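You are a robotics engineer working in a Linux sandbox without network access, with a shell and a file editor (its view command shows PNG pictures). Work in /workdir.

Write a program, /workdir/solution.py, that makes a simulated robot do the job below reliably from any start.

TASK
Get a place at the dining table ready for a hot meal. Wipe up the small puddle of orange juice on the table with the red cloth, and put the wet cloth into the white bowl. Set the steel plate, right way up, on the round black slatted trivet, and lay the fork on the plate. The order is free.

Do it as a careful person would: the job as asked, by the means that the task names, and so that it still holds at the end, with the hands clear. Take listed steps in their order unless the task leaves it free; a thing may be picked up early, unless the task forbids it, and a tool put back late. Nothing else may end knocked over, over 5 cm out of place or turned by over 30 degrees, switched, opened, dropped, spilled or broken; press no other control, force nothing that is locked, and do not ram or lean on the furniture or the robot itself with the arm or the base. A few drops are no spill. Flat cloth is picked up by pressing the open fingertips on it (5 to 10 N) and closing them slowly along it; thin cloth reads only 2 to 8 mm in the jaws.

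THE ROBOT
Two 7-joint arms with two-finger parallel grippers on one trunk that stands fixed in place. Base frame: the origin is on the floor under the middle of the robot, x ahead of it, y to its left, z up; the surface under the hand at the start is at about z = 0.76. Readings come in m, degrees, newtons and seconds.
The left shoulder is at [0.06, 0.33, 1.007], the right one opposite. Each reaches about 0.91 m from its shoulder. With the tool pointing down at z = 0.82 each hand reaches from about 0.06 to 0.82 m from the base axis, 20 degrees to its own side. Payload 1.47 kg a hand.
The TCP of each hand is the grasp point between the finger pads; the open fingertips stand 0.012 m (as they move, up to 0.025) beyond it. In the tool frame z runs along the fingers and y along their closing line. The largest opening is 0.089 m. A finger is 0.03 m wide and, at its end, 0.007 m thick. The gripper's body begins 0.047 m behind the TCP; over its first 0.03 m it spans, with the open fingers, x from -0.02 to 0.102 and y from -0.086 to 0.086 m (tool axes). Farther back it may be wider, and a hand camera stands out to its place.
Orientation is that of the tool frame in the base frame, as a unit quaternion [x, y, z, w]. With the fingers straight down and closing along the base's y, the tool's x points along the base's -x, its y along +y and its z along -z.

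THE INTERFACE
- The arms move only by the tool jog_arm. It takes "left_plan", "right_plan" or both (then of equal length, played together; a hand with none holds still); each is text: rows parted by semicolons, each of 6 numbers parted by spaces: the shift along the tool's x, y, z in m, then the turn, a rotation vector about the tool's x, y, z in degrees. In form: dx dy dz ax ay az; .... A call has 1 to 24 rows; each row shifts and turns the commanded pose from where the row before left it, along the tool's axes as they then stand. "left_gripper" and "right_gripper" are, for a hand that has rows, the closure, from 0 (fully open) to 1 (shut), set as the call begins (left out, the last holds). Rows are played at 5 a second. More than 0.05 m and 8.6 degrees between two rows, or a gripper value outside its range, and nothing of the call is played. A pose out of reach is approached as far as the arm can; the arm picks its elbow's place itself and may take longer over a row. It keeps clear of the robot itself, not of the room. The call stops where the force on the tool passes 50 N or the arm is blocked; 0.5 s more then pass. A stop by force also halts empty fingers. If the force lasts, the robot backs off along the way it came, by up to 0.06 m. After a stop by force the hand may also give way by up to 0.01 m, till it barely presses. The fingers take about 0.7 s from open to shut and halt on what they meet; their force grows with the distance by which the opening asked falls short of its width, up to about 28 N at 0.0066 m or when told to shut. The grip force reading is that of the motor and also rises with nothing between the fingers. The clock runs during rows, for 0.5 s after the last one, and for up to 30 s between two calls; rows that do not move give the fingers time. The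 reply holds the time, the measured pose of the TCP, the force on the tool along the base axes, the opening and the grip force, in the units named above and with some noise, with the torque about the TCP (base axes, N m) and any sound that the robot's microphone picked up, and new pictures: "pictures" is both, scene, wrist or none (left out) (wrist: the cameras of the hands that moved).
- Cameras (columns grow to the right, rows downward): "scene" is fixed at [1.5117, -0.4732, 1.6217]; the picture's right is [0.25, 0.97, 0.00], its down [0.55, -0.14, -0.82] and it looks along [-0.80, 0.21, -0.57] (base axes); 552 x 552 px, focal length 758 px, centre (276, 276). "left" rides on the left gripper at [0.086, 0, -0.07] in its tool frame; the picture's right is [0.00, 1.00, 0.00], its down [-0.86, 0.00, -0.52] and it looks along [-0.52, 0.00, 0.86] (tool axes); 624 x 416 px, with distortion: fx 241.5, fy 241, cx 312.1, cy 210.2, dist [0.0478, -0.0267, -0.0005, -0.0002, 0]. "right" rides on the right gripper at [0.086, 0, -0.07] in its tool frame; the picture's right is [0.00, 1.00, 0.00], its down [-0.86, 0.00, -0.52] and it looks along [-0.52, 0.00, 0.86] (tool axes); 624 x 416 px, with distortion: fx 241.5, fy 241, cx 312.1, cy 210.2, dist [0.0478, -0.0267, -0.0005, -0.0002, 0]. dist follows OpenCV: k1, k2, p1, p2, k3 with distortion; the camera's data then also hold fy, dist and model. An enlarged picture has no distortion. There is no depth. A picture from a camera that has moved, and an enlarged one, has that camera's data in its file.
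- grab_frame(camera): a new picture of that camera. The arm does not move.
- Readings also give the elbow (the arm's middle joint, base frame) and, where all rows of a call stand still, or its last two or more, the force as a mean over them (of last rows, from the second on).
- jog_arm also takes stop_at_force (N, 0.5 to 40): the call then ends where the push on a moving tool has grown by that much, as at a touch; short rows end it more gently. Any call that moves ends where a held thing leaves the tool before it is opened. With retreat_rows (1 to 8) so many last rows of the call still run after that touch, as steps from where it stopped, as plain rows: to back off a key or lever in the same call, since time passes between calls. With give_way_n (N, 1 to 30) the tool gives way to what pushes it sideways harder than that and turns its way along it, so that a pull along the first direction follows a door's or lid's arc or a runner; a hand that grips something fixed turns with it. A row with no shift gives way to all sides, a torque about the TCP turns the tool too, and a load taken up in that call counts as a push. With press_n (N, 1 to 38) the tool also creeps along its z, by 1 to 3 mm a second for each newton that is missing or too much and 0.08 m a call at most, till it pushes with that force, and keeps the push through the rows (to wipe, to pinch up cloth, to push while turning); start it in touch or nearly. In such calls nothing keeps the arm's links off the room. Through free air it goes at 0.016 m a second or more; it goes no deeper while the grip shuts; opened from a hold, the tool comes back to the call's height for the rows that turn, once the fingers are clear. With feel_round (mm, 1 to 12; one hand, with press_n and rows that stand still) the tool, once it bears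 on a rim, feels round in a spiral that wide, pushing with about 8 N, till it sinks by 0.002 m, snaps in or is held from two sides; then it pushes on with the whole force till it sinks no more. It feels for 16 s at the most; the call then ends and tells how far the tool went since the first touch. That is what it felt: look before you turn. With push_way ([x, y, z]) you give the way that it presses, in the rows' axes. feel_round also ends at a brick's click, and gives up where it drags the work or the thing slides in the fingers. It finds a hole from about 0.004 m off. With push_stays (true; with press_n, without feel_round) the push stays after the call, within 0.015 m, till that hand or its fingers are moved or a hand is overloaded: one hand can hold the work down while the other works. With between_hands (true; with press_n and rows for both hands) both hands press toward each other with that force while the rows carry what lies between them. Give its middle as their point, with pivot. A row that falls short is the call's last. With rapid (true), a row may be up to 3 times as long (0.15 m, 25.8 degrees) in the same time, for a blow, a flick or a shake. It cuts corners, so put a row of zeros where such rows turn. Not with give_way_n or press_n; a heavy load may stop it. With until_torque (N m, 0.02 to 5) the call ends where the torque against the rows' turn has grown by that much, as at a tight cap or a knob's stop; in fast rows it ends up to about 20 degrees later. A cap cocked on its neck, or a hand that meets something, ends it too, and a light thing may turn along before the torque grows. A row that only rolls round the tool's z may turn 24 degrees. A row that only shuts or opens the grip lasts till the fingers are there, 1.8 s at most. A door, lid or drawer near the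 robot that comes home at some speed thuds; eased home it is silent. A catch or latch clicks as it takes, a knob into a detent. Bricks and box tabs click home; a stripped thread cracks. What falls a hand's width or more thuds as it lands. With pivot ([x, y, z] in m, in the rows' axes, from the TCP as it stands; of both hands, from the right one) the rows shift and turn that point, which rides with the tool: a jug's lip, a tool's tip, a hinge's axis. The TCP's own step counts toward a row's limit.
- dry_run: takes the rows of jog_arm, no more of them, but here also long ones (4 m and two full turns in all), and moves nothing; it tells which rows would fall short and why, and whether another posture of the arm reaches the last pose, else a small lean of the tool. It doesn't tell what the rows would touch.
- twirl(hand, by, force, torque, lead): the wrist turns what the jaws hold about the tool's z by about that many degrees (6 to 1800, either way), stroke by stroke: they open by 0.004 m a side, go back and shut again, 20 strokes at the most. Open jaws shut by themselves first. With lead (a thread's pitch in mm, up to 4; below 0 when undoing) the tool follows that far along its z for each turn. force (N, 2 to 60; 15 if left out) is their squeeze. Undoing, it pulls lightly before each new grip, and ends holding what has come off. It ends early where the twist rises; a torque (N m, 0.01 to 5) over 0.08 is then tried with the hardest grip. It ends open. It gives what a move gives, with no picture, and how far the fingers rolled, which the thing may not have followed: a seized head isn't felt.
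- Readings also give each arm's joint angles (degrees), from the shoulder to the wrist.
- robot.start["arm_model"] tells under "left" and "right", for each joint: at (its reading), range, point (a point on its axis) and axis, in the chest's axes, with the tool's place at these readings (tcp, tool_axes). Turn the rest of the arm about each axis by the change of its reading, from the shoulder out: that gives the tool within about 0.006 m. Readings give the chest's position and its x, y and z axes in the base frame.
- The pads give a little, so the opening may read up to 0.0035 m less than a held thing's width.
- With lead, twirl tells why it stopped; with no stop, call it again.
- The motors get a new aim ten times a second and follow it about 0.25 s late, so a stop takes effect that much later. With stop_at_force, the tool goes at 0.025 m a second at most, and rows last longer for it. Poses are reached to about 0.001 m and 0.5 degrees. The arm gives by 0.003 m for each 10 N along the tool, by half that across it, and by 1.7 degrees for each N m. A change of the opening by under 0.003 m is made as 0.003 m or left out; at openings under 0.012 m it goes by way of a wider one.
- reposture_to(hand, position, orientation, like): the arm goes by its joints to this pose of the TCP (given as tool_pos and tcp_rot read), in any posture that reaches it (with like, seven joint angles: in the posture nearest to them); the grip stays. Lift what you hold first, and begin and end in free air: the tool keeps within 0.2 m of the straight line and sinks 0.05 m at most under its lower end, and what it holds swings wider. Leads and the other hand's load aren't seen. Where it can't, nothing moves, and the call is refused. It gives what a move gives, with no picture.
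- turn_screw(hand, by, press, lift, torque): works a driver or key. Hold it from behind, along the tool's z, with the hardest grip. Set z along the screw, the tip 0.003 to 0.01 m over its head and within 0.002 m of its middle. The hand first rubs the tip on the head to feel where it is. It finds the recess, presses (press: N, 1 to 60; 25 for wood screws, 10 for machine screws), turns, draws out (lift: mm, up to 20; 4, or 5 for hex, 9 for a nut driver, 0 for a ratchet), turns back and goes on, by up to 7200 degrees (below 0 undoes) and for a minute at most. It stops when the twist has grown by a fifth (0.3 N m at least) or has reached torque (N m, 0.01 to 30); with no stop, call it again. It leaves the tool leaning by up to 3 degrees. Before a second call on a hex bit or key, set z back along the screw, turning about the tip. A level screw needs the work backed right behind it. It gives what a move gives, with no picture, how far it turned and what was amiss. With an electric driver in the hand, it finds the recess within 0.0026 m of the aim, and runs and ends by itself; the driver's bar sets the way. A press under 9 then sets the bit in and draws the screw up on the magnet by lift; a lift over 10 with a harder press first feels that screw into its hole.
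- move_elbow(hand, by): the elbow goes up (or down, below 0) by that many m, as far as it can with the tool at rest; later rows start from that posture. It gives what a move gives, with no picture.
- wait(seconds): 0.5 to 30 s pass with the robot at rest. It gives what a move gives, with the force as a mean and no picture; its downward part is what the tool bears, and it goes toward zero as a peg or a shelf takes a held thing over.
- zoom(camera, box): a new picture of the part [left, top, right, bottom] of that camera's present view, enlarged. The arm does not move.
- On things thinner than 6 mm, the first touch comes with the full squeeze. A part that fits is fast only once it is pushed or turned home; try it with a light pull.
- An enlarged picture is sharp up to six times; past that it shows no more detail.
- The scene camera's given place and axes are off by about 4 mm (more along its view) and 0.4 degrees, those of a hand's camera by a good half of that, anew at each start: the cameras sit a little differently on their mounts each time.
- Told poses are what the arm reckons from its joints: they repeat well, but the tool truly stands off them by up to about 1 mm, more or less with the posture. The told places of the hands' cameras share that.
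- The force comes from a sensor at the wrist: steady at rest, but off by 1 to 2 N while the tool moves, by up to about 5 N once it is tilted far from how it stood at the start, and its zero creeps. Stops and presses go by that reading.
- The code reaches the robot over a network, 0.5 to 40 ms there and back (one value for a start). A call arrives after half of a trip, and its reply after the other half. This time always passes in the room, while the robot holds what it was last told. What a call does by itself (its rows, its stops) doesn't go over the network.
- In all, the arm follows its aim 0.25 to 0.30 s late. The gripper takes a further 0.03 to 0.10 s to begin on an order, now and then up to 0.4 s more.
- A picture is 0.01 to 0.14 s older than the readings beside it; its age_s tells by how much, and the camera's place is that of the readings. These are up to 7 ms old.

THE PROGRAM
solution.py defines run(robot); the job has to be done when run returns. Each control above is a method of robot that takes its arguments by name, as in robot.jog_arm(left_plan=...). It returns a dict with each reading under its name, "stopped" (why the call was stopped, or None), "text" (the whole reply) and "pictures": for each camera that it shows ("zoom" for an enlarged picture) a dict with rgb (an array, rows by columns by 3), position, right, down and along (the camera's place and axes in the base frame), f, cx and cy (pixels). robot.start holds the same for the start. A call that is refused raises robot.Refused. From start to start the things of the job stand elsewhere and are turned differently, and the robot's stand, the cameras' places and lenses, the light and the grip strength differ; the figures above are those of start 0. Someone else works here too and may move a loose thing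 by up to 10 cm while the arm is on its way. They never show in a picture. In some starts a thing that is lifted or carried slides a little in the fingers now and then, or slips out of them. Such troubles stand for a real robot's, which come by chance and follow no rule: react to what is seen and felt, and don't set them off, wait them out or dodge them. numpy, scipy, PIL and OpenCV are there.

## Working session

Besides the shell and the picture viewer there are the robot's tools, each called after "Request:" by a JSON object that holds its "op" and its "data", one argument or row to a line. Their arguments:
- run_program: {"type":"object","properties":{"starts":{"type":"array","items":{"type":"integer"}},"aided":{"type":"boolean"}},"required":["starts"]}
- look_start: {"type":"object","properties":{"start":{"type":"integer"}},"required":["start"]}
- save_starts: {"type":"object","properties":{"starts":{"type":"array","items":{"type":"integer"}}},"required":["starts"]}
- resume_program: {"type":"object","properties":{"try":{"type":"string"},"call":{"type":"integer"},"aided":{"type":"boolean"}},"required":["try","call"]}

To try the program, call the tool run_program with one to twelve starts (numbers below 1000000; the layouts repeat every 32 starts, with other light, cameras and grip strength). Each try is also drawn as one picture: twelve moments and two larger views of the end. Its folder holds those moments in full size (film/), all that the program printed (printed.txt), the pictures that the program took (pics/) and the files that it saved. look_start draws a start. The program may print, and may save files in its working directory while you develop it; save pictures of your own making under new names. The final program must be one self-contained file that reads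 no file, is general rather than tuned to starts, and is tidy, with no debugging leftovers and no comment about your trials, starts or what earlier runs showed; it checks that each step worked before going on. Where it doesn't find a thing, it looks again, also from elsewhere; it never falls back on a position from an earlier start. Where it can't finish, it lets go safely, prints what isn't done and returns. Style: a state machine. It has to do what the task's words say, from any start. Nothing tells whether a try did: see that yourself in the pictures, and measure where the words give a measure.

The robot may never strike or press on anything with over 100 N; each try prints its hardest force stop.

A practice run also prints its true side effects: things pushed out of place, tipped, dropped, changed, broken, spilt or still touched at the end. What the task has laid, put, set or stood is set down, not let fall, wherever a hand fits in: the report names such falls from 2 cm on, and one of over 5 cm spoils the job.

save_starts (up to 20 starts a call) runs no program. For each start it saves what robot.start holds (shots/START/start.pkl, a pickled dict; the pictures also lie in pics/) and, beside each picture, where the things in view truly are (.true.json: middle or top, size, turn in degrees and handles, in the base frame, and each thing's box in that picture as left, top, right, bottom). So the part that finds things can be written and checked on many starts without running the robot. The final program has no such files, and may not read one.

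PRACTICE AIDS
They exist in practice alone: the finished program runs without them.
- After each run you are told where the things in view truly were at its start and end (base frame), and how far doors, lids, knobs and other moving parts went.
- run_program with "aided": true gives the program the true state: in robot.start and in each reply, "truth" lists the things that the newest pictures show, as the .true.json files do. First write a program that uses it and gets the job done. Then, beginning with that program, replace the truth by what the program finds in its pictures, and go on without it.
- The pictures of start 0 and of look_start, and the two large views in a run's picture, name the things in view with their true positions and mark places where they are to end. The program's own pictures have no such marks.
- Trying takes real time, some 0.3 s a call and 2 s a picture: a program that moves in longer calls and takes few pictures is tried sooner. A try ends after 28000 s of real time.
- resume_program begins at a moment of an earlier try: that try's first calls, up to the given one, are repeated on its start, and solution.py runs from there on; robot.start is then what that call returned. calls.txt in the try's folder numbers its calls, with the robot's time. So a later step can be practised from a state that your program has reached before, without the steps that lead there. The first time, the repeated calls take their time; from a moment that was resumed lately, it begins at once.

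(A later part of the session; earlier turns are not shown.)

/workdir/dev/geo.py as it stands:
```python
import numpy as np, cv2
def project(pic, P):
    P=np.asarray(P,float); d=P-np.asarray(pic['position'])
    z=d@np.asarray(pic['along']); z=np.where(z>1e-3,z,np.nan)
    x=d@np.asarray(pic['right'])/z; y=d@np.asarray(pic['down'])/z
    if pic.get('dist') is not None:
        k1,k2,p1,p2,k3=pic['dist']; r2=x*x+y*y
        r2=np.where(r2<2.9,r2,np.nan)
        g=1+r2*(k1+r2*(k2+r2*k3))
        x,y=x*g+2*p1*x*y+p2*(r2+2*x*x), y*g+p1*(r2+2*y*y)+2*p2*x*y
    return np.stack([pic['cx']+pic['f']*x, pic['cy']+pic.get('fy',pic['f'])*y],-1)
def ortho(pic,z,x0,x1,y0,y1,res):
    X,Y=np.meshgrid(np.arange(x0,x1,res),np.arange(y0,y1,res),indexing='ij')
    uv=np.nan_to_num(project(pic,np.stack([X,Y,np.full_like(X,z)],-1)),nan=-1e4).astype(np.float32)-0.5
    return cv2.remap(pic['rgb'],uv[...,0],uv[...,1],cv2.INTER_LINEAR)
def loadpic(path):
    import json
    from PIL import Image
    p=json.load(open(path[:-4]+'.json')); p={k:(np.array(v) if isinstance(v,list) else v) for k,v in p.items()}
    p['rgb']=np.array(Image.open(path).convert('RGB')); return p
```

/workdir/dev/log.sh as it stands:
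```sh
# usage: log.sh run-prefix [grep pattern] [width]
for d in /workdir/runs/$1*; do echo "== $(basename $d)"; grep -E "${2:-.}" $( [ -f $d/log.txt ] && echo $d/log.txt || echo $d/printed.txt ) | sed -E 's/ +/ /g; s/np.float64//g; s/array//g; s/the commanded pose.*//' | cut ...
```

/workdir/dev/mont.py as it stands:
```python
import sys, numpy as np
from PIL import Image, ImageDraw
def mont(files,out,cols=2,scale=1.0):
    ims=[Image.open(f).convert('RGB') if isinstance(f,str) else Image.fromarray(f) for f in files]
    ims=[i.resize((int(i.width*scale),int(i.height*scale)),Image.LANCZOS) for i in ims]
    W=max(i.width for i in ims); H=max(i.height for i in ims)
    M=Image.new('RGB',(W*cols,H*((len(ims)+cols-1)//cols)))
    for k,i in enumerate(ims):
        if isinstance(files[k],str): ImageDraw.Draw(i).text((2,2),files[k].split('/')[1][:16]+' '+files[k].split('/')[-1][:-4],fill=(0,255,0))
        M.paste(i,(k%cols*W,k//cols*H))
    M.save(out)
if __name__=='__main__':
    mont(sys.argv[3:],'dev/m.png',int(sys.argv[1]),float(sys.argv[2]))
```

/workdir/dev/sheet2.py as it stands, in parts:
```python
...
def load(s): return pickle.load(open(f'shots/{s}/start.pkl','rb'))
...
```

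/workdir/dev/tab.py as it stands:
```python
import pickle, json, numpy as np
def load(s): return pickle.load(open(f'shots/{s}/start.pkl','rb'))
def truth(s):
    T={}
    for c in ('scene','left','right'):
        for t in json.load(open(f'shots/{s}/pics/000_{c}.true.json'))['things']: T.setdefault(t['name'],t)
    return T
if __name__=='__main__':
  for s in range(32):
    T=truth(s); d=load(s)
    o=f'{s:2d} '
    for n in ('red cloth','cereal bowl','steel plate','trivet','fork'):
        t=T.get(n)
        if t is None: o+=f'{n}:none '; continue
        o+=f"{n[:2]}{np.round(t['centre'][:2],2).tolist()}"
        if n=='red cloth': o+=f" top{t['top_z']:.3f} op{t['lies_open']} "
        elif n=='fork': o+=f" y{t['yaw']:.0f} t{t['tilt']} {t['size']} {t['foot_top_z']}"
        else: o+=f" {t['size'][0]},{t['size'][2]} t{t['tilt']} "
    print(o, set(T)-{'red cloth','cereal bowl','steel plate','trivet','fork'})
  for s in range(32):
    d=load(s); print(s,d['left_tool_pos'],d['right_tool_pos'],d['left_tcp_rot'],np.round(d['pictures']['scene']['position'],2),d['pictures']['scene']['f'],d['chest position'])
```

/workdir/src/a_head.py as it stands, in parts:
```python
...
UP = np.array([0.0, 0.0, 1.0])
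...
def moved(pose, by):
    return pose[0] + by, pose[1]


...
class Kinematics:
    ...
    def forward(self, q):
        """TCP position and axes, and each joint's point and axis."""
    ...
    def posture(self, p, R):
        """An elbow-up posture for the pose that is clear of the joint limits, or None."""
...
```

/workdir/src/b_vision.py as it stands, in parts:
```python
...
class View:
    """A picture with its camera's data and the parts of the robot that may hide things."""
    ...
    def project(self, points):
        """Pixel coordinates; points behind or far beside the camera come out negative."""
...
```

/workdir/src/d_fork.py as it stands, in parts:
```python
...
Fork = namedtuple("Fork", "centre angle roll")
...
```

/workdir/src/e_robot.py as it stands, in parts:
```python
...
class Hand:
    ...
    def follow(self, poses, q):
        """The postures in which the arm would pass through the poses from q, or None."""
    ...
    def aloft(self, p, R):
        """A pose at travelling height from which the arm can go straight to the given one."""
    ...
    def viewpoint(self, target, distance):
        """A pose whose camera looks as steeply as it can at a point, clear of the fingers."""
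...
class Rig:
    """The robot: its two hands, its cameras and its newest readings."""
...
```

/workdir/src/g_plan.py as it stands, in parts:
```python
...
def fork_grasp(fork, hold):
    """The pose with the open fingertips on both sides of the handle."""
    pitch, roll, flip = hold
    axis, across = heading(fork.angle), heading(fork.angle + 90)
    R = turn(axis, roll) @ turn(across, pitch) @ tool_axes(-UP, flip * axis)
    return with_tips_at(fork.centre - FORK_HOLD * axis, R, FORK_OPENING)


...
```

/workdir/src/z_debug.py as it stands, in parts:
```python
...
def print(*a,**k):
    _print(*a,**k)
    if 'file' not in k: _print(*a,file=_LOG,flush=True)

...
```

```bash
cd /workdir && sh dev/log.sh 017_start211 . 150 | grep -v "bare\|rough" | sed -n 14,85p; sed -n 30,40p runs/017_start209/calls.txt;  sh dev/log.sh 017_start209 . 150 | grep -v "bare\|rough" | sed -n 14,24p
```

```text
 . held [0.382 0.179 0.837] [0.382 0.173 0.835] -8.1337 0.5573 True [0.371 0.175 0.777] [0.37 0.067 0.836] w0.0065 F[ 0. -0.3 -1.7] g28.5 m38
 . down [0.359 0.068 0.802] [0.361 0.069 0.805] w0.0077 F[-0.4 -0.9 3.8] g28.1 m39
 . open [0.359 0.069 0.805] w0.0208 F[-0.1 -0.3 0. ] g0.0 m40
 37.1 s survey
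 . fit right [ 0.708 0.094 0.76 174.335 0. ] 0.6027 0.6470
 . plate [0.371 0.179 0.803] trivet [0.371 0.175 0.777] bowl [ 0.648 -0.285 0.827] fork (([0.708, 0.094, 0.76 ]), 174) cloth (([ 0.904, -0.137]), 0.02
 43.5 s take_fork
 . fit left [ 0.706 0.09 0.76 177.466 0. ] 0.4771 0.8115
 . fork Fork(centre=([0.706, 0.09 , 0.76 ]), angle=(177.4656968007593), roll=(0.0)) left (0, 7, -1)
 . hover [ 0.706 0.088 0.76 177.25 0. ] 0.5647
 the left arm was stopped in row 8 (left hand): the arm was blocked (upper arm on something outside); 
 54.9 s let_go
 57.7 s survey
 . fit right [ 0.708 0.093 0.76 174.514 0. ] 0.5975 0.6932
 . plate [0.371 0.179 0.803] trivet [0.372 0.178 0.777] bowl [ 0.65 -0.286 0.827] fork (([0.708, 0.093, 0.76 ]), 175) cloth (([ 0.904, -0.137]), 0.027
 76.6 s take_fork
 . fit left [ 0.706 0.09 0.76 177.326 0. ] 0.5016 0.8177
 . fork Fork(centre=([0.706, 0.09 , 0.76 ]), angle=(177.3260020992785), roll=(0.0)) left (0, 7, -1)
 . hover [ 0.706 0.09 0.76 175.795 0. ] 0.5287
 the left arm was stopped in row 8 (left hand): the arm was blocked (upper arm on something outside); 
 92.7 s let_go
 95.4 s survey
 . fit right [ 0.708 0.093 0.76 174.519 0. ] 0.5671 0.6983
 . plate [0.371 0.18 0.803] trivet [0.372 0.179 0.777] bowl [ 0.65 -0.285 0.827] fork (([0.708, 0.093, 0.76 ]), 175) cloth (([ 0.904, -0.138]), 0.0274
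 117.2 s take_fork
 . fit left [ 0.705 0.09 0.76 177.126 0. ] 0.4883 0.7856
 . fork Fork(centre=([0.705, 0.09 , 0.76 ]), angle=(177.12579388069557), roll=(0.0)) left (12, -7, -1)
 . hover [ 0.706 0.09 0.76 176.152 0. ] 0.6334
 . touch [0.708 0.087 0.789] [0.708 0.088 0.789] w0.0347 F[0.3 0.4 1.3] g0.0 m48
 . shut [0.709 0.088 0.791] w0.0077 F[0.2 0.5 0.4] g27.5 m48
 the left arm was stopped in row 6 (left hand): the held thing left the tool; 
 139.1 s let_go
 141.8 s survey
 . fit right [ 0.681 0.108 0.76 -181.288 0. ] 0.6393 0.6471
 . plate [0.371 0.18 0.803] trivet [0.372 0.179 0.777] bowl [ 0.649 -0.285 0.827] fork (([0.681, 0.108, 0.76 ]), -181) cloth (([ 0.904, -0.137]), 0.02
 147.9 s take_fork
 . fit left [ 0.679 0.104 0.76 -178.505 0. ] 0.4804 0.7929
 . fork Fork(centre=([0.679, 0.104, 0.76 ]), angle=(-178.50509622277778), roll=(0.0)) left (0, 0, -1)
 . hover [ 0.679 0.104 0.76 -178.454 0. ] 0.5412
 . touch [0.687 0.104 0.784] [0.687 0.104 0.784] w0.0347 F[0.5 0.8 0.8] g0.5 m43
 . shut [0.687 0.104 0.786] w0.0084 F[0.6 0.3 0.2] g27.9 m43
 . lifted [0.604 0.125 0.849] w0.0084 F[ 0.4 0.9 -0.5] g27.8 m70
 168.0 s lay_fork
 the left arm was stopped in row 6 (left hand): the held thing left the tool; 
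 169.8 s let_go
 172.6 s survey
 . fit right [ 0.569 0.16 0.76 -27.749 0. ] 0.3457 0.0035
 . fit right [ 0.584 0.152 0.76 -24.617 95. ] 0.3343 0.0018
 . fit right [ 0.578 0.156 0.76 -26.492 -95. ] 0.3302 0.0017
 . fit left [0.571 0.135 0.76 0.351 0. ] 0.3192 0.0037
 . fit left [ 0.588 0.129 0.76 -2.91 95. ] 0.3758 0.0016
 . fit left [ 0.588 0.13 0.76 -7.224 -95. ] 0.3831 0.0015
 . fit scene [ 0.582 0.135 0.76 -7.316 0. ] 0.3430 0.0013
 . fit scene [ 0.573 0.13 0.76 -7.786 95. ] 0.4256 0.0009
 . fit scene [ 0.57 0.142 0.76 -8.883 -95. ] 0.4925 0.0009
 . fit right [ 0.918 -0.355 0.76 92.46 0. ] 0.4514 0.0982
 . fit right [ 0.918 -0.356 0.76 92.588 95. ] 0.4749 0.0979
 . fit right [ 0.916 -0.397 0.76 86.211 -95. ] 0.4242 0.1286
 . fit right [ 0.594 -0.263 0.76 81.695 0. ] 0.1640 0.0061
 . fit right [ 0.59 -0.246 0.76 40.634 95. ] 0.3777 0.0248
 . fit right [ 0.596 -0.259 0.76 72.026 -95. ] 0.2870 0.0027
 . fit right [ 0.523 0.182 0.76 156.282 0. ] 0.5322 0.8392
 . plate [0.371 0.181 0.803] trivet [0.372 0.181 0.777] bowl [ 0.649 -0.285 0.827] fork (([0.523, 0.182, 0.76 ]), 156) cloth (([ 0.904, -0.138]), 0.02
 188.6 s take_fork
 . fit left [ 0.492 0.149 0.76 172.583 0. ] 0.5679 0.8660
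 . fork Fork(centre=([0.492, 0.149, 0.76 ]), angle=(172.58320563632492), roll=(0.0)) left (-12, 0, -1)
 . hover [ 0.473 0.156 0.76 169.969 0. ] 0.5776
 the fork is no longer where it was
 193.6 s let_go
 197.3 s survey
 . fit right [ 0.51 0.19 0.76 155.866 0. ] 0.6501 0.6805
 . plate [0.371 0.181 0.803] trivet [0.371 0.181 0.777] bowl [ 0.648 -0.285 0.827] fork (([0.51, 0.19, 0.76]), 156) cloth (([ 0.904, -0.137]), 0.0274)
30 34.0 s grab_frame
31 34.1 s grab_frame
32 34.1 s grab_frame
33 35.5 s jog_arm
34 37.8 s jog_arm
35 39.0 s jog_arm
36 40.6 s jog_arm
37 42.6 s jog_arm
38 45.1 s reposture_to
39 47.3 s jog_arm
40 47.3 s grab_frame
 7.8 s take_plate
 . hold right (276, 1)
 . plate [ 0.4 -0.09 0.786] [0.374 0.214 0.777]
 . astride [ 0.41 -0.192 0.794] w0.0300 F[-0.6 0.1 0.2] g0.0 m39
 . shut [ 0.411 -0.191 0.791] w0.0132 F[-1.3 0.5 3.9] g25.7 m40
 . lifted [ 0.412 -0.203 0.835] w0.0040 F[-1.8 0. -1.9] g24.2 m47
 28.2 s set_plate
 . held [ 0.4 -0.091 0.836] [ 0.402 -0.098 0.839] 5.2626 0.6052 True [0.375 0.216 0.777] [ 0.412 -0.203 0.835] w0.0040 F[-1.8 0. -1.9] g24.2 m47
 . held [0.391 0.024 0.836] [0.395 0.017 0.839] 5.2319 0.6423 True [0.373 0.215 0.777] [ 0.403 -0.088 0.835] w0.0040 F[-1.7 0.2 -1.7] g24.2 m42
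 . held [0.369 0.222 0.836] [0.37 0.223 0.836] 5.8590 0.6328 True [0.37 0.222 0.777] [0.381 0.111 0.836] w0.0040 F[-1.8 0. -1.7] g23.7 m51
 . down [0.38 0.109 0.802] [0.381 0.109 0.806] w0.0079 F[-1.6 -1.2 5.5] g25.8 m52
```

View /workdir/runs/017_start211/film.png

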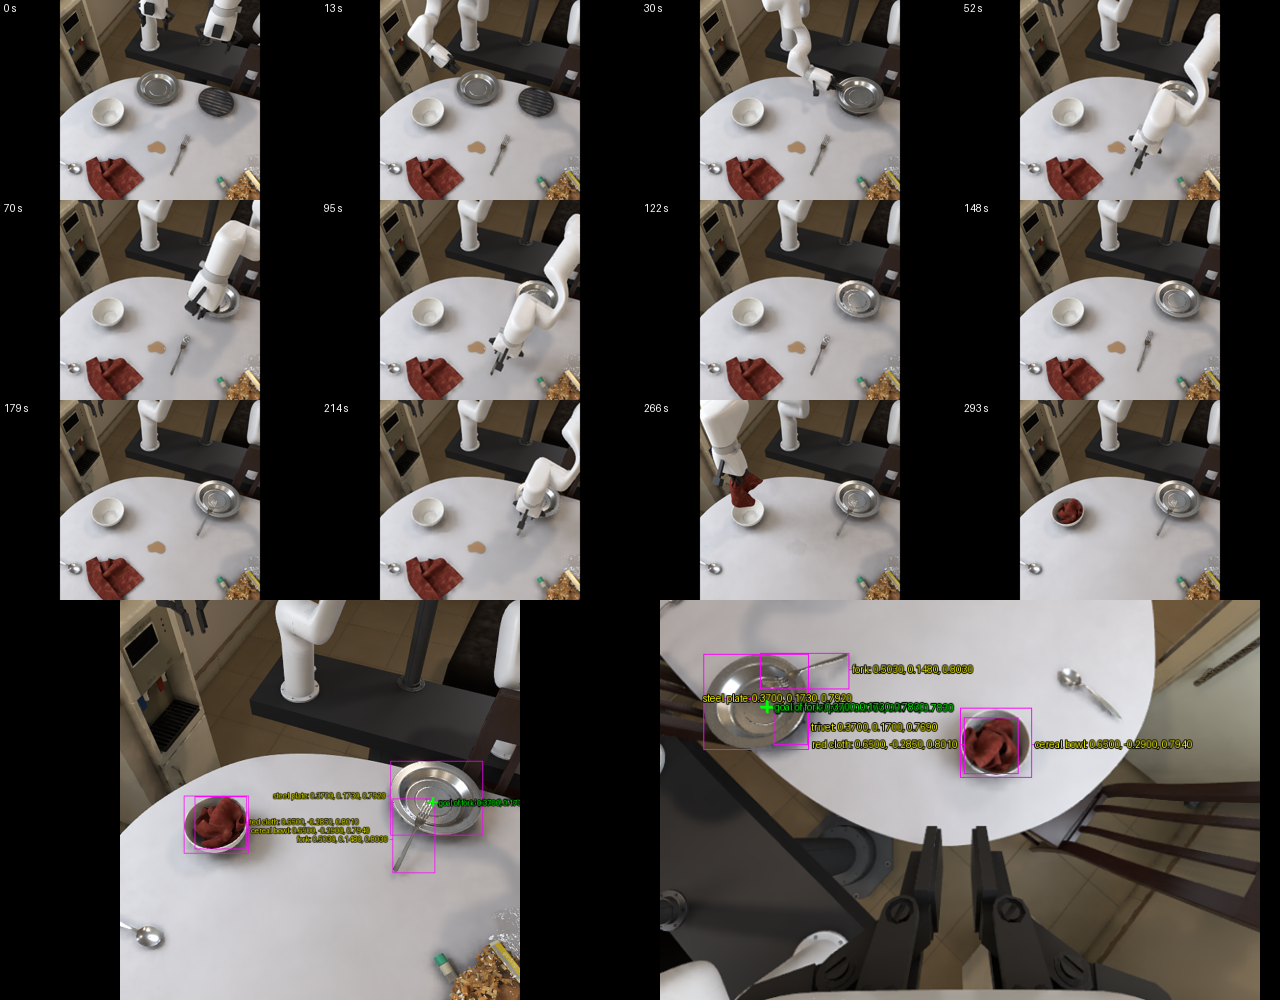

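```bash
cd /workdir && cat > dev/t10.py <<'E'
exec(open('/workdir/dev/common.py').read())
d=load(19)
class R0: start=d
rig=Rig(R0); L=rig.hands['left']
print(L.model.points, L.model.axes, np.degrees(L.model.low), np.degrees(L.model.high))
def show(name,pose):
    hi,q=L.aloft(*moved(pose,0.07*UP)); q=L.follow([pose],q)[-1]
    print(name,np.degrees(q).round(0),L.model.forward(q)[2][[2,3,4,5]].round(3).tolist())
f=Fork(np.array([0.706,0.09,0.76]),177.4,0)
show('blocked',fork_grasp(f,(0,7,-1))); show('ok',fork_grasp(f,(12,-7,-1)))
show('ok',fork_grasp(Fork(np.array([0.679,0.104,0.76]),-178,0),(0,0,-1)))
p=L.viewpoint(np.array([0.807,0.17,0.76]),0.27); print(p[0]); q=L.posture(*p); print(np.degrees(q).round(0),L.model.forward(q)[2][[2,3,4,5]].round(3).tolist())
E
python dev/t10.py; grep -h "fork Fork" runs/01[67]*/log.txt /dev/null | sed -E 's/Fork|centre=|array|np.float64|angle=|roll=//g; s/([0-9]\.[0-9]{3})[0-9]+/\1/g' ; python dev/mont.py 2 1.0 runs/017_start209/pics/000_scene.png runs/017_start209/pics/007_left.png runs/017_start211/pics/007_left.png runs/017_start211/pics/006_right.png
```

```text
[[0.06  0.33  1.007]
 [0.06  0.33  1.007]
 [0.008 0.37  1.293]
 [0.049 0.339 1.304]
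 [0.322 0.129 1.375]
 [0.322 0.129 1.375]
 [0.382 0.083 1.278]] [[ 0.     0.    -1.   ]
 [ 0.611  0.791  0.   ]
 [ 0.177 -0.137 -0.975]
 [ 0.608  0.794 -0.001]
 [-0.793  0.608  0.021]
 [ 0.608  0.794 -0.001]
 [ 0.     0.001  1.   ]] [-175. -116. -175.   -3. -175.  -95. -175.] [175. 118. 175. 181. 175. 178. 175.]
blocked [16. 57.  3. 62.  5. 60. 13.] [[0.294, 0.26, 1.169], [0.321, 0.25, 1.125], [0.642, 0.143, 1.03], [0.642, 0.143, 1.03]]
ok [ 27.  50.  -5.  76. -10.  46.  27.] [[0.259, 0.23, 1.197], [0.292, 0.219, 1.157], [0.591, 0.099, 1.019], [0.591, 0.099, 1.019]]
ok [20. 51. -0. 72. -0. 57. 22.] [[0.274, 0.253, 1.192], [0.305, 0.242, 1.151], [0.615, 0.13, 1.031], [0.615, 0.13, 1.031]]
[0.747 0.183 0.941]
[12. 38. -0. 72. -0. 56.  0.] [[0.235, 0.292, 1.239], [0.276, 0.284, 1.207], [0.616, 0.211, 1.162], [0.616, 0.211, 1.162]]
   . fork (([ 0.617, -0.148,  0.76 ]), (-117.651), (0.0)) right (0, 0, -1)
   . fork (([0.657, 0.098, 0.76 ]), (171.053), (0.0)) left (0, -7, -1)
   . fork (([0.765, 0.144, 0.76 ]), (-124.806), (0.0)) left (12, 7, 1)
   . fork (([0.674, 0.154, 0.76 ]), (-89.337), (0.0)) left (0, 0, -1)
   . fork (([0.592, 0.06 , 0.76 ]), (178.763), (0.0)) right (0, 0, 1)
   . fork (([ 0.527, -0.156,  0.76 ]), (-139.349), (0.0)) right (0, 0, -1)
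   . fork (([ 0.534, -0.156,  0.76 ]), (-139.540), (0.0)) right (0, 0, -1)
   . fork (([0.616, 0.045, 0.76 ]), (-170.410), (0.0)) left (0, 0, 1)
   . fork (([0.571, 0.169, 0.76 ]), (-12.423), (0.0)) left (12, 0, 1)
   . fork (([0.668, 0.151, 0.76 ]), (-90.046), (0.0)) left (0, 0, 1)
   . fork (([0.765, 0.103, 0.76 ]), (-23.421), (0.0)) left (-12, 7, 1)
   . fork (([0.569, 0.149, 0.76 ]), (-164.134), (0.0)) left (-12, 0, -1)
   . fork (([0.59 , 0.139, 0.76 ]), (-173.082), (0.0)) left (-12, 0, -1)
   . fork (([0.726, 0.059, 0.76 ]), (4.173), (0.0)) left (-12, 7, 1)
   . fork (([0.582, 0.102, 0.76 ]), (-163.377), (0.0)) left (0, -7, 1)
   . fork (([0.746, 0.095, 0.76 ]), (160.066), (0.0)) left (12, -7, -1)
   . fork (([ 0.604, -0.039,  0.76 ]), (-89.177), (0.0)) right (0, 0, -1)
   . fork (([ 0.663, -0.163,  0.76 ]), (139.539), (0.0)) right (0, 0, -1)
   . fork (([0.812, 0.173, 0.76 ]), (141.668), (0.0)) left (24, 0, -1)
   . fork (([0.812, 0.173, 0.76 ]), (141.761), (0.0)) left (24, 0, -1)
   . fork (([0.812, 0.174, 0.76 ]), (141.083), (0.0)) left (24, 0, -1)
   . fork (([0.812, 0.173, 0.76 ]), (141.348), (0.0)) left (24, 0, -1)
   . fork (([0.812, 0.173, 0.76 ]), (141.283), (0.0)) left (24, 0, -1)
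   . fork (([0.812, 0.172, 0.76 ]), (142.499), (0.0)) left (24, 0, -1)
   . fork (([ 0.577, -0.17 ,  0.76 ]), (76.141), (0.0)) right (0, 0, 1)
   . fork (([0.706, 0.09 , 0.76 ]), (177.465), (0.0)) left (0, 7, -1)
   . fork (([0.706, 0.09 , 0.76 ]), (177.326), (0.0)) left (0, 7, -1)
   . fork (([0.705, 0.09 , 0.76 ]), (177.125), (0.0)) left (12, -7, -1)
   . fork (([0.679, 0.104, 0.76 ]), (-178.505), (0.0)) left (0, 0, -1)
   . fork (([0.492, 0.149, 0.76 ]), (172.583), (0.0)) left (-12, 0, -1)
   . fork (([0.499, 0.147, 0.76 ]), (173.746), (0.0)) left (-12, 0, -1)
```

View /workdir/dev/m.png

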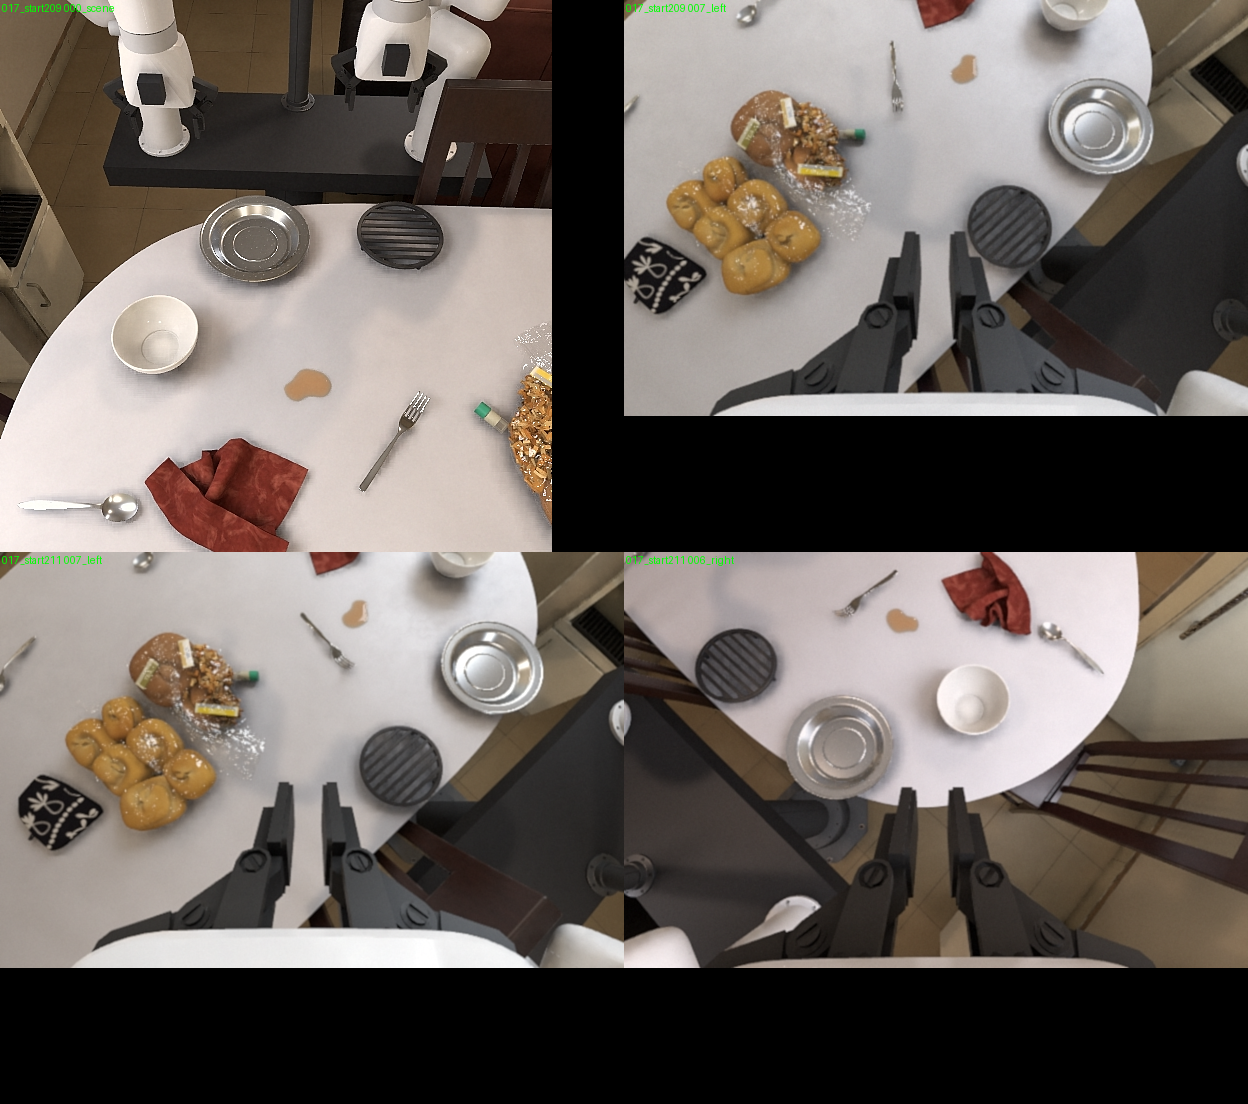

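```bash
cd /workdir && cat > dev/t11.py <<'E'
exec(open('/workdir/dev/common.py').read())
from PIL import Image
picks=[('runs/017_start209/pics/000_scene.png',(447,80),0.22),('runs/016_start193/pics/008_scene.png',(387,46),0.17),('runs/016_start194/pics/008_scene.png',(383,57),0.17),('runs/016_start196/pics/008_scene.png',(357,31),0.17),('runs/016_start195/pics/008_scene.png',(415,75),0.17),('runs/016_start199/pics/008_scene.png',(80,80),0.22),('runs/017_start211/pics/007_left.png',(540,340),0.17),('runs/017_start211/pics/006_right.png',(60,120),0.17)]
ims=[]
for f,(u,v),y in picks:
    im=Image.open(f).convert('RGB').crop((u-60,v-60,u+60,v+60)).resize((360,360),Image.LANCZOS)
    a=np.clip((np.asarray(im)/255.)**0.6*255,0,255).astype(np.uint8).copy()
    a[180,::4]=(0,255,0); a[::4,180]=(0,255,0); ims.append(a)
    print(f,np.round(loadpic(f)['position'],2))
mont(ims,'dev/m.png',4)
E
python dev/t11.py
```

```text
runs/017_start209/pics/000_scene.png [ 1.1  -0.02  1.64]Traceback (most recent call last):
  File "/workdir/dev/t11.py", line 6, in <module>
    im=Image.open(f).convert('RGB').crop((u-60,v-60,u+60,v+60)).resize((360,360),Image.LANCZOS)
       ~~~~~~~~~~^^^
    fp = builtins.open(filename, "rb")
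FileNotFoundError: [Errno 2] No such file or directory: 'runs/016_start193/pics/008_scene.png'
```

View /workdir/dev/m.png

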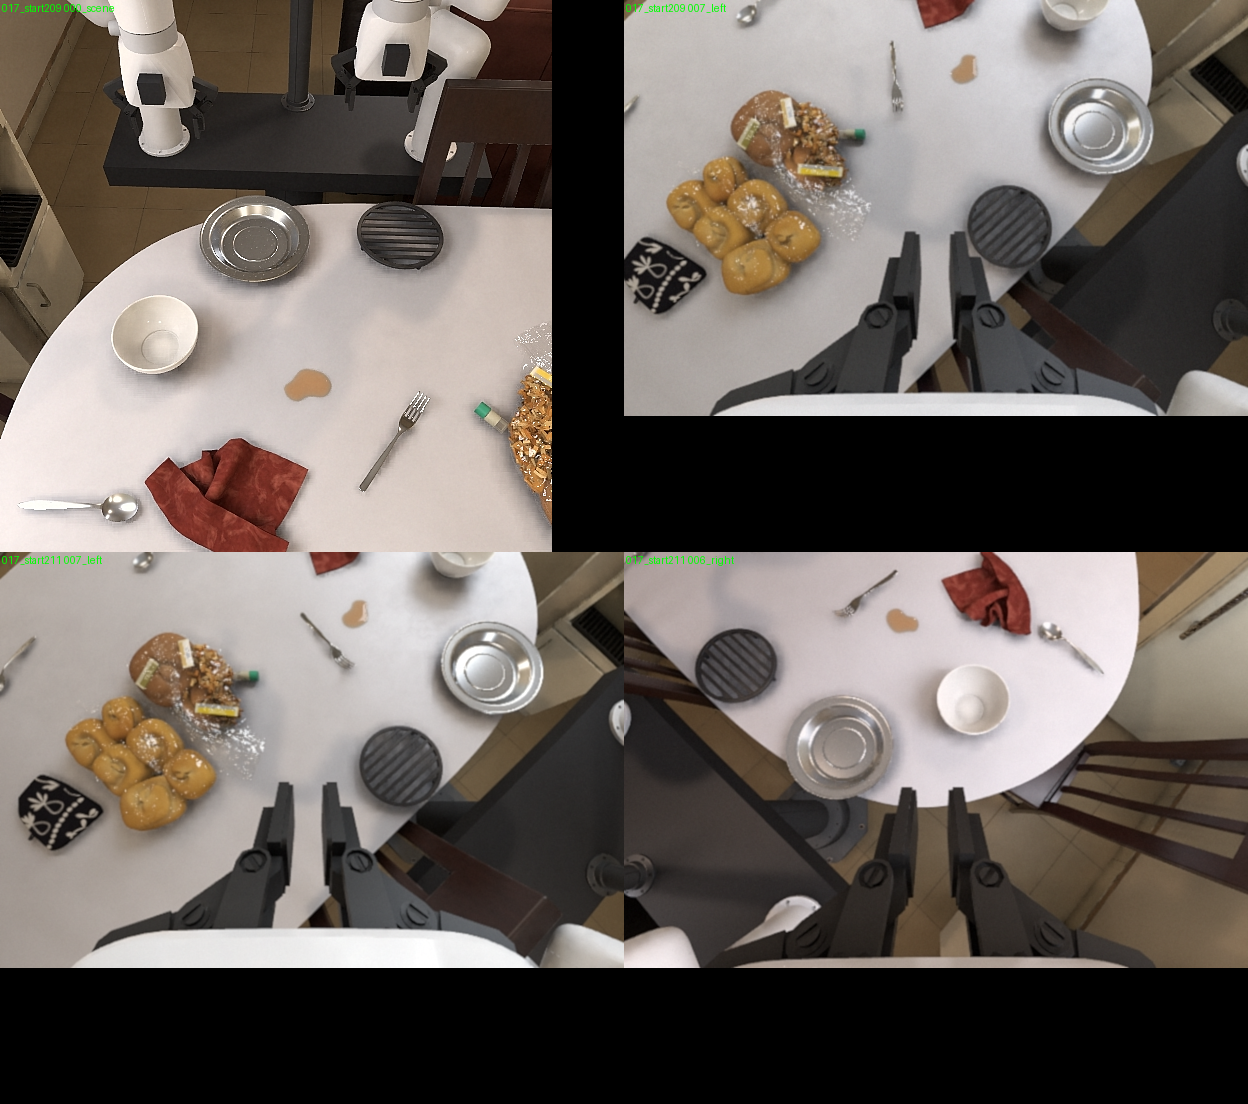

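```bash
cd /workdir && sed -i "s#^ims=\[\]#ims=[]\npicks=[(f if os.path.exists(f) and '008' not in f else sorted(glob.glob(os.path.dirname(f)+'/*_scene.png'))[-1],p,y) for f,p,y in picks]#" dev/t11.py && python dev/t11.py
```

```text
runs/017_start209/pics/000_scene.png [ 1.1  -0.02  1.64]
runs/016_start193/pics/131_scene.png [ 1.11 -0.22  1.62]
runs/016_start194/pics/131_scene.png [ 1.16 -0.25  1.58]
runs/016_start196/pics/136_scene.png [ 0.97 -0.31  1.69]
runs/016_start195/pics/132_scene.png [ 1.12 -0.08  1.63]
runs/016_start199/pics/129_scene.png [ 0.73 -0.52  1.67]
runs/017_start211/pics/007_left.png [0.45 0.37 1.3 ]
runs/017_start211/pics/006_right.png [ 0.45 -0.37  1.3 ]
```

View /workdir/dev/m.png

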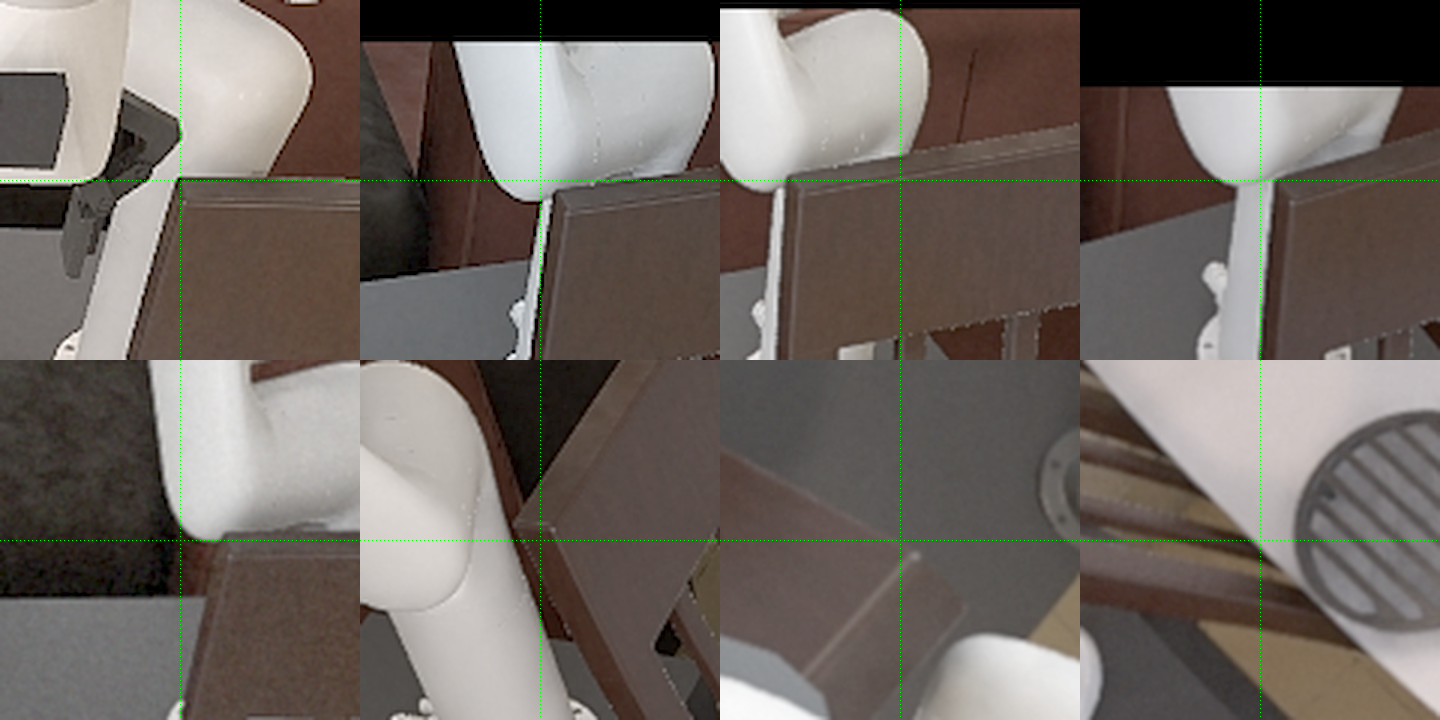

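```bash
cd /workdir && cat >> dev/t11.py <<'E'
from scipy.optimize import least_squares
V=[View(loadpic(f),'scene',np.zeros((0,4))) for f,_,_ in picks[:7]]
for px in ([(447,79),(391.3,49),(345.7,56),(362,30.5),(429,74),(72,74),(562,362)],[(448,89),(395.5,55.5),(349.5,62),(367.5,37.5),(429.5,81),(84,75),(545,344)]):
    r=least_squares(lambda x:np.concatenate([v.project(x+[0,k[2]-0.17,0])-p for v,p,k in zip(V,px,picks)]),[0.2,0.2,1.0]); print(r.x,r.fun.round(1))
E
python dev/t11.py | tail -2
```

```text
[0.157 0.241 0.994] [-3.5 -0.  -0.4  0.9  1.4  5.   2.2 -3.5 -0.5 -2.6  1.4  0.3  0.3  0.8]
[0.183 0.24  0.994] [-3.1 -1.9 -0.7  1.6  1.9  5.1  2.4 -2.6  0.7 -1.8  1.9  1.6  1.3  0.9]
```

```bash
cd /workdir && cat > dev/t10.py <<'E'
exec(open('/workdir/dev/common.py').read())
import re
d=load(19)
class R0: start=d
rig=Rig(R0); L=rig.hands['left']
for f in sorted(glob.glob('runs/01[67]*/log.txt')):
    t=open(f).read().split('\n')
    for i,l in enumerate(t):
        m=re.search(r'fork Fork\(centre=array\((.*?)\), angle=np.float64\((.*?)\).* left (\(.*\))',l)
        if m:
            fork=Fork(np.array(eval(m[1])),float(m[2]),0); pose=fork_grasp(fork,eval(m[3]))
            hi,q=L.aloft(*moved(pose,0.07*UP)); qs=L.follow([moved(pose,0.07*UP),pose],q)
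            print(f[5:17],fork.centre,m[3],np.degrees(qs[-1]).round(0),np.degrees(qs[-3][1]).round(),[x[:30].strip() for x in t[i+1:i+3] if 'stopped' in x or 'hover' in x or 'touch' in x])
E
python dev/t10.py; cat dev/t5.py
```

```text
016_start193 [0.657 0.098 0.76 ] (0, -7, -1) [25. 48. -3. 76. -6. 58. 18.] 43.0 ['. hover [  0.658   0.098', '. touch [0.664 0.093 0.787]']
016_start194 [0.765 0.144 0.76 ] (12, 7, 1) [  19.   57.   -4.   64.   -7.   49. -102.] 52.0 ['. hover [   0.77     0.147', '. touch [0.764 0.148 0.789]']
016_start195 [0.674 0.154 0.76 ] (0, 0, -1) [ 15.  44.  -0.  83.  -0.  52. 106.] 39.0 ['. hover [  0.667   0.158', '. touch [0.674 0.162 0.784]']
016_start198 [0.616 0.045 0.76 ] (0, 0, 1) [  27.   43.   -0.   85.   -0.   51. -144.] 38.0 ['. hover [   0.617    0.048', '. touch [0.624 0.046 0.784]']
016_start199 [0.571 0.169 0.76 ] (12, 0, 1) [17. 34.  0. 99.  1. 59.  4.] 28.0 ['. hover [  0.566   0.17', '. touch [0.568 0.17  0.786]']
017_start200 [0.668 0.151 0.76 ] (0, 0, 1) [ 16.  43.  -0.  85.  -0.  51. -74.] 38.0 ['. hover [  0.671   0.15', '. touch [0.668 0.159 0.784]']
017_start201 [0.765 0.103 0.76 ] (-12, 7, 1) [21. 55. -3. 68. -5. 45. -1.] 49.0 ['. hover [  0.762   0.104', '. touch [0.752 0.106 0.789]']
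017_start202 [0.569 0.149 0.76 ] (-12, 0, -1) [15. 36.  2. 97.  6. 58. 29.] 30.0 ['. hover [   0.565    0.148', '. touch [0.582 0.153 0.786]']
017_start203 [0.59  0.139 0.76 ] (-12, 0, -1) [16. 41.  2. 88.  4. 62. 22.] 35.0 ['. hover [   0.589    0.14', '. touch [0.602 0.141 0.786]']
017_start204 [0.726 0.059 0.76 ] (-12, 7, 1) [ 29.  55.  -5.  66. -10.  52.  35.] 50.0 ['. hover [0.726 0.059 0.76', '. touch [0.713 0.056 0.789]']
017_start205 [0.582 0.102 0.76 ] (0, -7, 1) [  27.   36.   -2.   96.   -5.   52. -135.] 30.0 ['. hover [   0.583    0.104', '. touch [0.59  0.102 0.787]']
017_start206 [0.746 0.095 0.76 ] (12, -7, -1) [23. 56. -3. 67. -6. 46.  4.] 50.0 ['. hover [  0.743   0.096', '. touch [0.747 0.091 0.789]']
017_start209 [0.812 0.173 0.76 ] (24, 0, -1) [  5.  59.   7.  64.  10.  36. -38.] 53.0 ['. hover [  0.809   0.169', 'the left arm was sto']
017_start209 [0.812 0.173 0.76 ] (24, 0, -1) [  5.  59.   7.  64.  10.  36. -38.] 53.0 ['. hover [  0.807   0.169', 'the left arm was sto']
017_start209 [0.812 0.174 0.76 ] (24, 0, -1) [  5.  60.   7.  64.  10.  36. -39.] 53.0 ['. hover [  0.809   0.168', 'the left arm was sto']
017_start209 [0.812 0.173 0.76 ] (24, 0, -1) [  5.  59.   7.  64.  10.  36. -38.] 53.0 ['. hover [  0.809   0.169', 'the left arm was sto']
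017_start209 [0.812 0.173 0.76 ] (24, 0, -1) [  5.  60.   7.  64.  10.  36. -38.] 53.0 ['. hover [  0.81    0.167', 'the left arm was sto']
017_start209 [0.812 0.172 0.76 ] (24, 0, -1) [  6.  59.   7.  64.  10.  36. -37.] 53.0 ['. hover [  0.809   0.168', 'the left arm was sto']
017_start211 [0.706 0.09  0.76 ] (0, 7, -1) [16. 57.  3. 62.  5. 60. 13.] 52.0 ['. hover [  0.706   0.088', 'the left arm was sto']
017_start211 [0.706 0.09  0.76 ] (0, 7, -1) [16. 57.  3. 62.  5. 60. 13.] 52.0 ['. hover [  0.706   0.09', 'the left arm was sto']
017_start211 [0.705 0.09  0.76 ] (12, -7, -1) [27. 49. -5. 77. -9. 45. 26.] 44.0 ['. hover [  0.706   0.09', '. touch [0.708 0.087 0.789]']
017_start211 [0.679 0.104 0.76 ] (0, 0, -1) [20. 51. -0. 72. -0. 57. 21.] 46.0 ['. hover [   0.679    0.104', '. touch [0.687 0.104 0.784]']
017_start211 [0.492 0.149 0.76 ] (-12, 0, -1) [ 20.  25.   1. 114.   3.  53.  12.] 18.0 ['. hover [  0.473   0.156']
017_start211 [0.499 0.147 0.76 ] (-12, 0, -1) [ 20.  26.   1. 112.   3.  54.  13.] 19.0 ['. hover [  0.477   0.155']
from common import *
import sys
from multiprocessing import Pool
class FakeRobot:
    Refused=KeyError
    def __init__(s,d): s.start=d
def scene_of(s,jit=0,seed=0):
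    d=load(s); T=truth(s); rig=Rig(FakeRobot(d)); sc=Scene(rig)
    V=list(start_views(d).values())
    sc.plate=at(T['steel plate']['centre'],TABLE+PLATE.height); sc.trivet=at(T['trivet']['centre'],TABLE+TRIVET.height); sc.bowl=at(T['cereal bowl']['centre'],TABLE+BOWL.height)
    sc.fork=Fork(at(T['fork']['centre'],TABLE),T['fork']['yaw'],0)
    g=Grid(*WORK_AREA,0.003); sc.cloth=max(filter(None,(find_cloth(v,g) for v in V)),key=lambda c:c[1]**2*c[0].area)[0]
    sc.spill=sc.puddle=find_puddle(V) or find_juice(V[0],Grid(*WORK_AREA,0.002),0.0005)[0]
    sc.map_table(V)
    return rig,sc
def setq(hand,p,R):
    q=hand.aloft(p,R)[1]; q=hand.follow([(p,R)],q)[-1]
    hand.rig.readings[hand.side+'_joint angles']=np.degrees(q)
def one(s):
    rig,sc=scene_of(s); o=f'{s:3d} '
    def tr(f):
        t0=time.time()
        try: r=f()
        except StepFailed as e: r='FAIL'
        return f'{r} {time.time()-t0:.1f}s | '
    def a():
        h=plan_plate(sc); return h.hand.side[0],h.azimuth-360,h.side,round(float(plate_carry_height(sc)),3)
    o+=tr(a); sc.plate=at(sc.trivet,0.803)
    def b():
        h,hold=plan_fork(sc); return h.side[0],hold
    o+=tr(b); sc.fork=Fork(sc.fork_level(sc.plate),0,0); h=rig.hands['right']
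    def c():
        p,R=plan_cloth(sc,h); hang=0.22
        setq(h,p+hang*UP-0.05*h.outward(p),R)
        w=plan_wipe(sc,h,hang); st=plan_stow(sc,h,hang)
        ln=lambda R:round(np.degrees(np.arccos(-R[2,2])))
        return ln(R),round(gap(p,sc.cloth.centre),3),ln(w[0][1]),round(bearing(w[2][0]-w[1][0])),ln(st[0][1])
    o+=tr(c)
    return o
if __name__=='__main__':
    with Pool(2) as P: print('\n'.join(P.map(one,range(32))))
```

```bash
cd /workdir && for s in 202 206; do sh dev/log.sh 017_start$s "fit |survey|take_|rough plate|trivet \[.*bowl" 130 | tail -n +6 | head -42; done; ls runs/017_start201/pics | grep png | tr '\n' ' ' | tail -c 420
```

```text
 7.3 s take_plate
 . rough plate [ 0.429 -0.154 0.787] 0.6877
 37.5 s survey
 . rough plate [0.375 0.221 0.802] 0.6550
 . fit right [ 0.575 0.152 0.76 -166.599 0. ] 0.5967 0.6536
 . plate [0.376 0.221 0.803] trivet [0.371 0.225 0.777] bowl [ 0.65 -0.239 0.827] fork (([0.575, 0.152, 0.76 ]), -167) cloth (([ 0
 44.1 s take_fork
 . fit left [ 0.569 0.149 0.76 -164.134 0. ] 0.5709 0.8354
 . rough plate [0.379 0.225 0.802] 0.5682
 73.4 s survey
 . rough plate [0.374 0.221 0.802] 0.6619
 . fit right [ 0.292 0.157 0.786 -48.211 0. ] 0.3399 0.1676
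 . fit right [ 0.285 0.143 0.786 -58.344 95. ] 0.4888 0.0336
 . fit right [ 0.276 0.156 0.786 295.836 -95. ] 0.4816 0.1179
 . fit left [ 0.389 0.315 0.786 320.381 0. ] 0.2652 0.1962
 . fit left [ 0.409 0.221 0.786 -163.099 95. ] 0.5218 0.0709
 . fit left [ 0.449 0.311 0.786 119.633 -95. ] 0.3870 0.0001
 . fit scene [ 0.304 0.31 0.786 69.165 0. ] 0.5124 0.1010
 . fit scene [ 0.459 0.155 0.786 -120.58 95. ] 0.4316 0.3953
 . fit scene [ 0.287 0.307 0.786 73.599 -95. ] 0.5447 0.1725
 . fit right [ 0.918 -0.309 0.76 92.881 0. ] 0.4948 0.0914
 . fit right [ 0.918 -0.31 0.76 92.874 95. ] 0.4744 0.1047
 . fit right [ 0.918 -0.351 0.76 88.587 -95. ] 0.4051 0.1362
 . fit right [ 0.603 -0.188 0.76 243.447 0. ] 0.1765 0.0218
 . fit right [ 0.588 -0.209 0.76 50.551 95. ] 0.4095 0.0272
 . fit right [ 0.6 -0.204 0.76 71.681 -95. ] 0.3010 0.0087
 . fit right [ 0.606 -0.266 0.76 -53.399 0. ] 0.2522 0.0330
 . fit right [ 0.591 -0.24 0.76 70.846 95. ] 0.3021 0.0940
 . fit right [ 0.613 -0.285 0.76 -17.48 -95. ] 0.3114 0.0244
 . fit left [ 0.43 0.148 0.786 39.899 0. ] 0.2993 0.1158
 . fit left [ 0.464 0.201 0.786 -124.257 95. ] 0.3586 0.0620
 . fit left [ 0.446 0.173 0.786 56.173 -95. ] 0.3229 0.0010
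 . fit left [ 0.709 0.399 0.76 50.826 0. ] 0.2946 0.3699
 . fit left [ 0.696 0.415 0.76 -134.16 95. ] 0.4383 0.0015
 . fit left [ 0.696 0.415 0.76 -138.01 -95. ] 0.3242 0.0041
 . fit scene [ 0.68 -0.192 0.76 120.113 0. ] 0.2314 0.0068
 . fit scene [ 0.671 -0.186 0.76 131.971 95. ] 0.2863 0.0130
 . fit scene [ 0.684 -0.186 0.76 153.735 -95. ] 0.2923 0.0415
 . fit scene [ 0.706 -0.255 0.76 42.211 0. ] 0.2693 0.0163
 . fit scene [ 0.71 -0.248 0.76 43.718 95. ] 0.2574 0.0094
 . fit scene [ 0.66 -0.293 0.76 -142.81 -95. ] 0.2808 0.0550
 . rough plate [0.375 0.224 0.802] 0.6606
 7.2 s take_plate
 . rough plate [ 0.397 -0.121 0.781] 0.6029
 36.1 s survey
 . rough plate [0.369 0.178 0.79 ] 0.6581
 . fit right [ 0.739 0.1 0.76 157.156 0. ] 0.6143 0.6446
 . rough plate [0.369 0.178 0.79 ] 0.6432
 . rough plate [0.369 0.181 0.799] 0.6524
 . plate [0.369 0.183 0.803] trivet [0.369 0.181 0.777] bowl [ 0.648 -0.288 0.827] fork (([0.739, 0.1 , 0.76 ]), 157) cloth (([ 0.
 56.4 s take_fork
 . fit left [ 0.746 0.095 0.76 160.067 0. ] 0.5746 0.8354
 . rough plate [0.366 0.187 0.802] 0.5830
 89.1 s survey
 . rough plate [0.37 0.179 0.792] 0.6513
 . fit right [ 0.266 0.138 0.769 -49.714 0. ] 0.3729 0.2501
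 . fit right [ 0.272 0.132 0.769 -50.504 95. ] 0.5064 0.0505
 . fit right [ 0.274 0.124 0.769 -57.394 -95. ] 0.4309 0.0753
 . fit left [ 0.377 0.176 0.769 -139.073 0. ] 0.5904 0.8489
 . rough plate [0.369 0.183 0.799] 0.6584
 . plate [0.369 0.184 0.803] trivet [0.369 0.183 0.777] bowl [ 0.645 -0.287 0.827] fork (([0.377, 0.176, 0.769]), -139) cloth (([ 
 101.5 s take_cloth
 152.2 s survey
 . rough plate [0.369 0.179 0.792] 0.6474
 . fit right [ 0.301 0.107 0.769 149.762 0. ] 0.3419 0.0962
 . fit right [ 0.273 0.127 0.769 -51.54 95. ] 0.4726 0.0221
 . fit right [ 0.276 0.128 0.769 137.348 -95. ] 0.4523 0.1155
 . fit left [ 0.383 0.184 0.769 -140.133 0. ] 0.5976 0.8888
 . rough plate [0.369 0.183 0.799] 0.6561
 . plate [0.369 0.185 0.803] trivet [0.369 0.183 0.777] bowl [ 0.645 -0.286 0.827] fork (([0.383, 0.184, 0.769]), -140) cloth (([ 
png 067_right.png 068_left.png 069_scene.png 078_right.png 079_left.png 080_scene.png 081_zoom.png 082_zoom.png 083_zoom.png 084_zoom.png 085_zoom.png 089_right.png 091_right.png 110_right.png 111_left.png 112_scene.png 113_zoom.png 114_zoom.png 115_zoom.png 117_right.png 118_left.png 119_scene.png 130_right.png 131_left.png 132_scene.png 133_zoom.png 134_zoom.png 135_zoom.png 136_zoom.png 137_zoom.png 140_right.png 
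```

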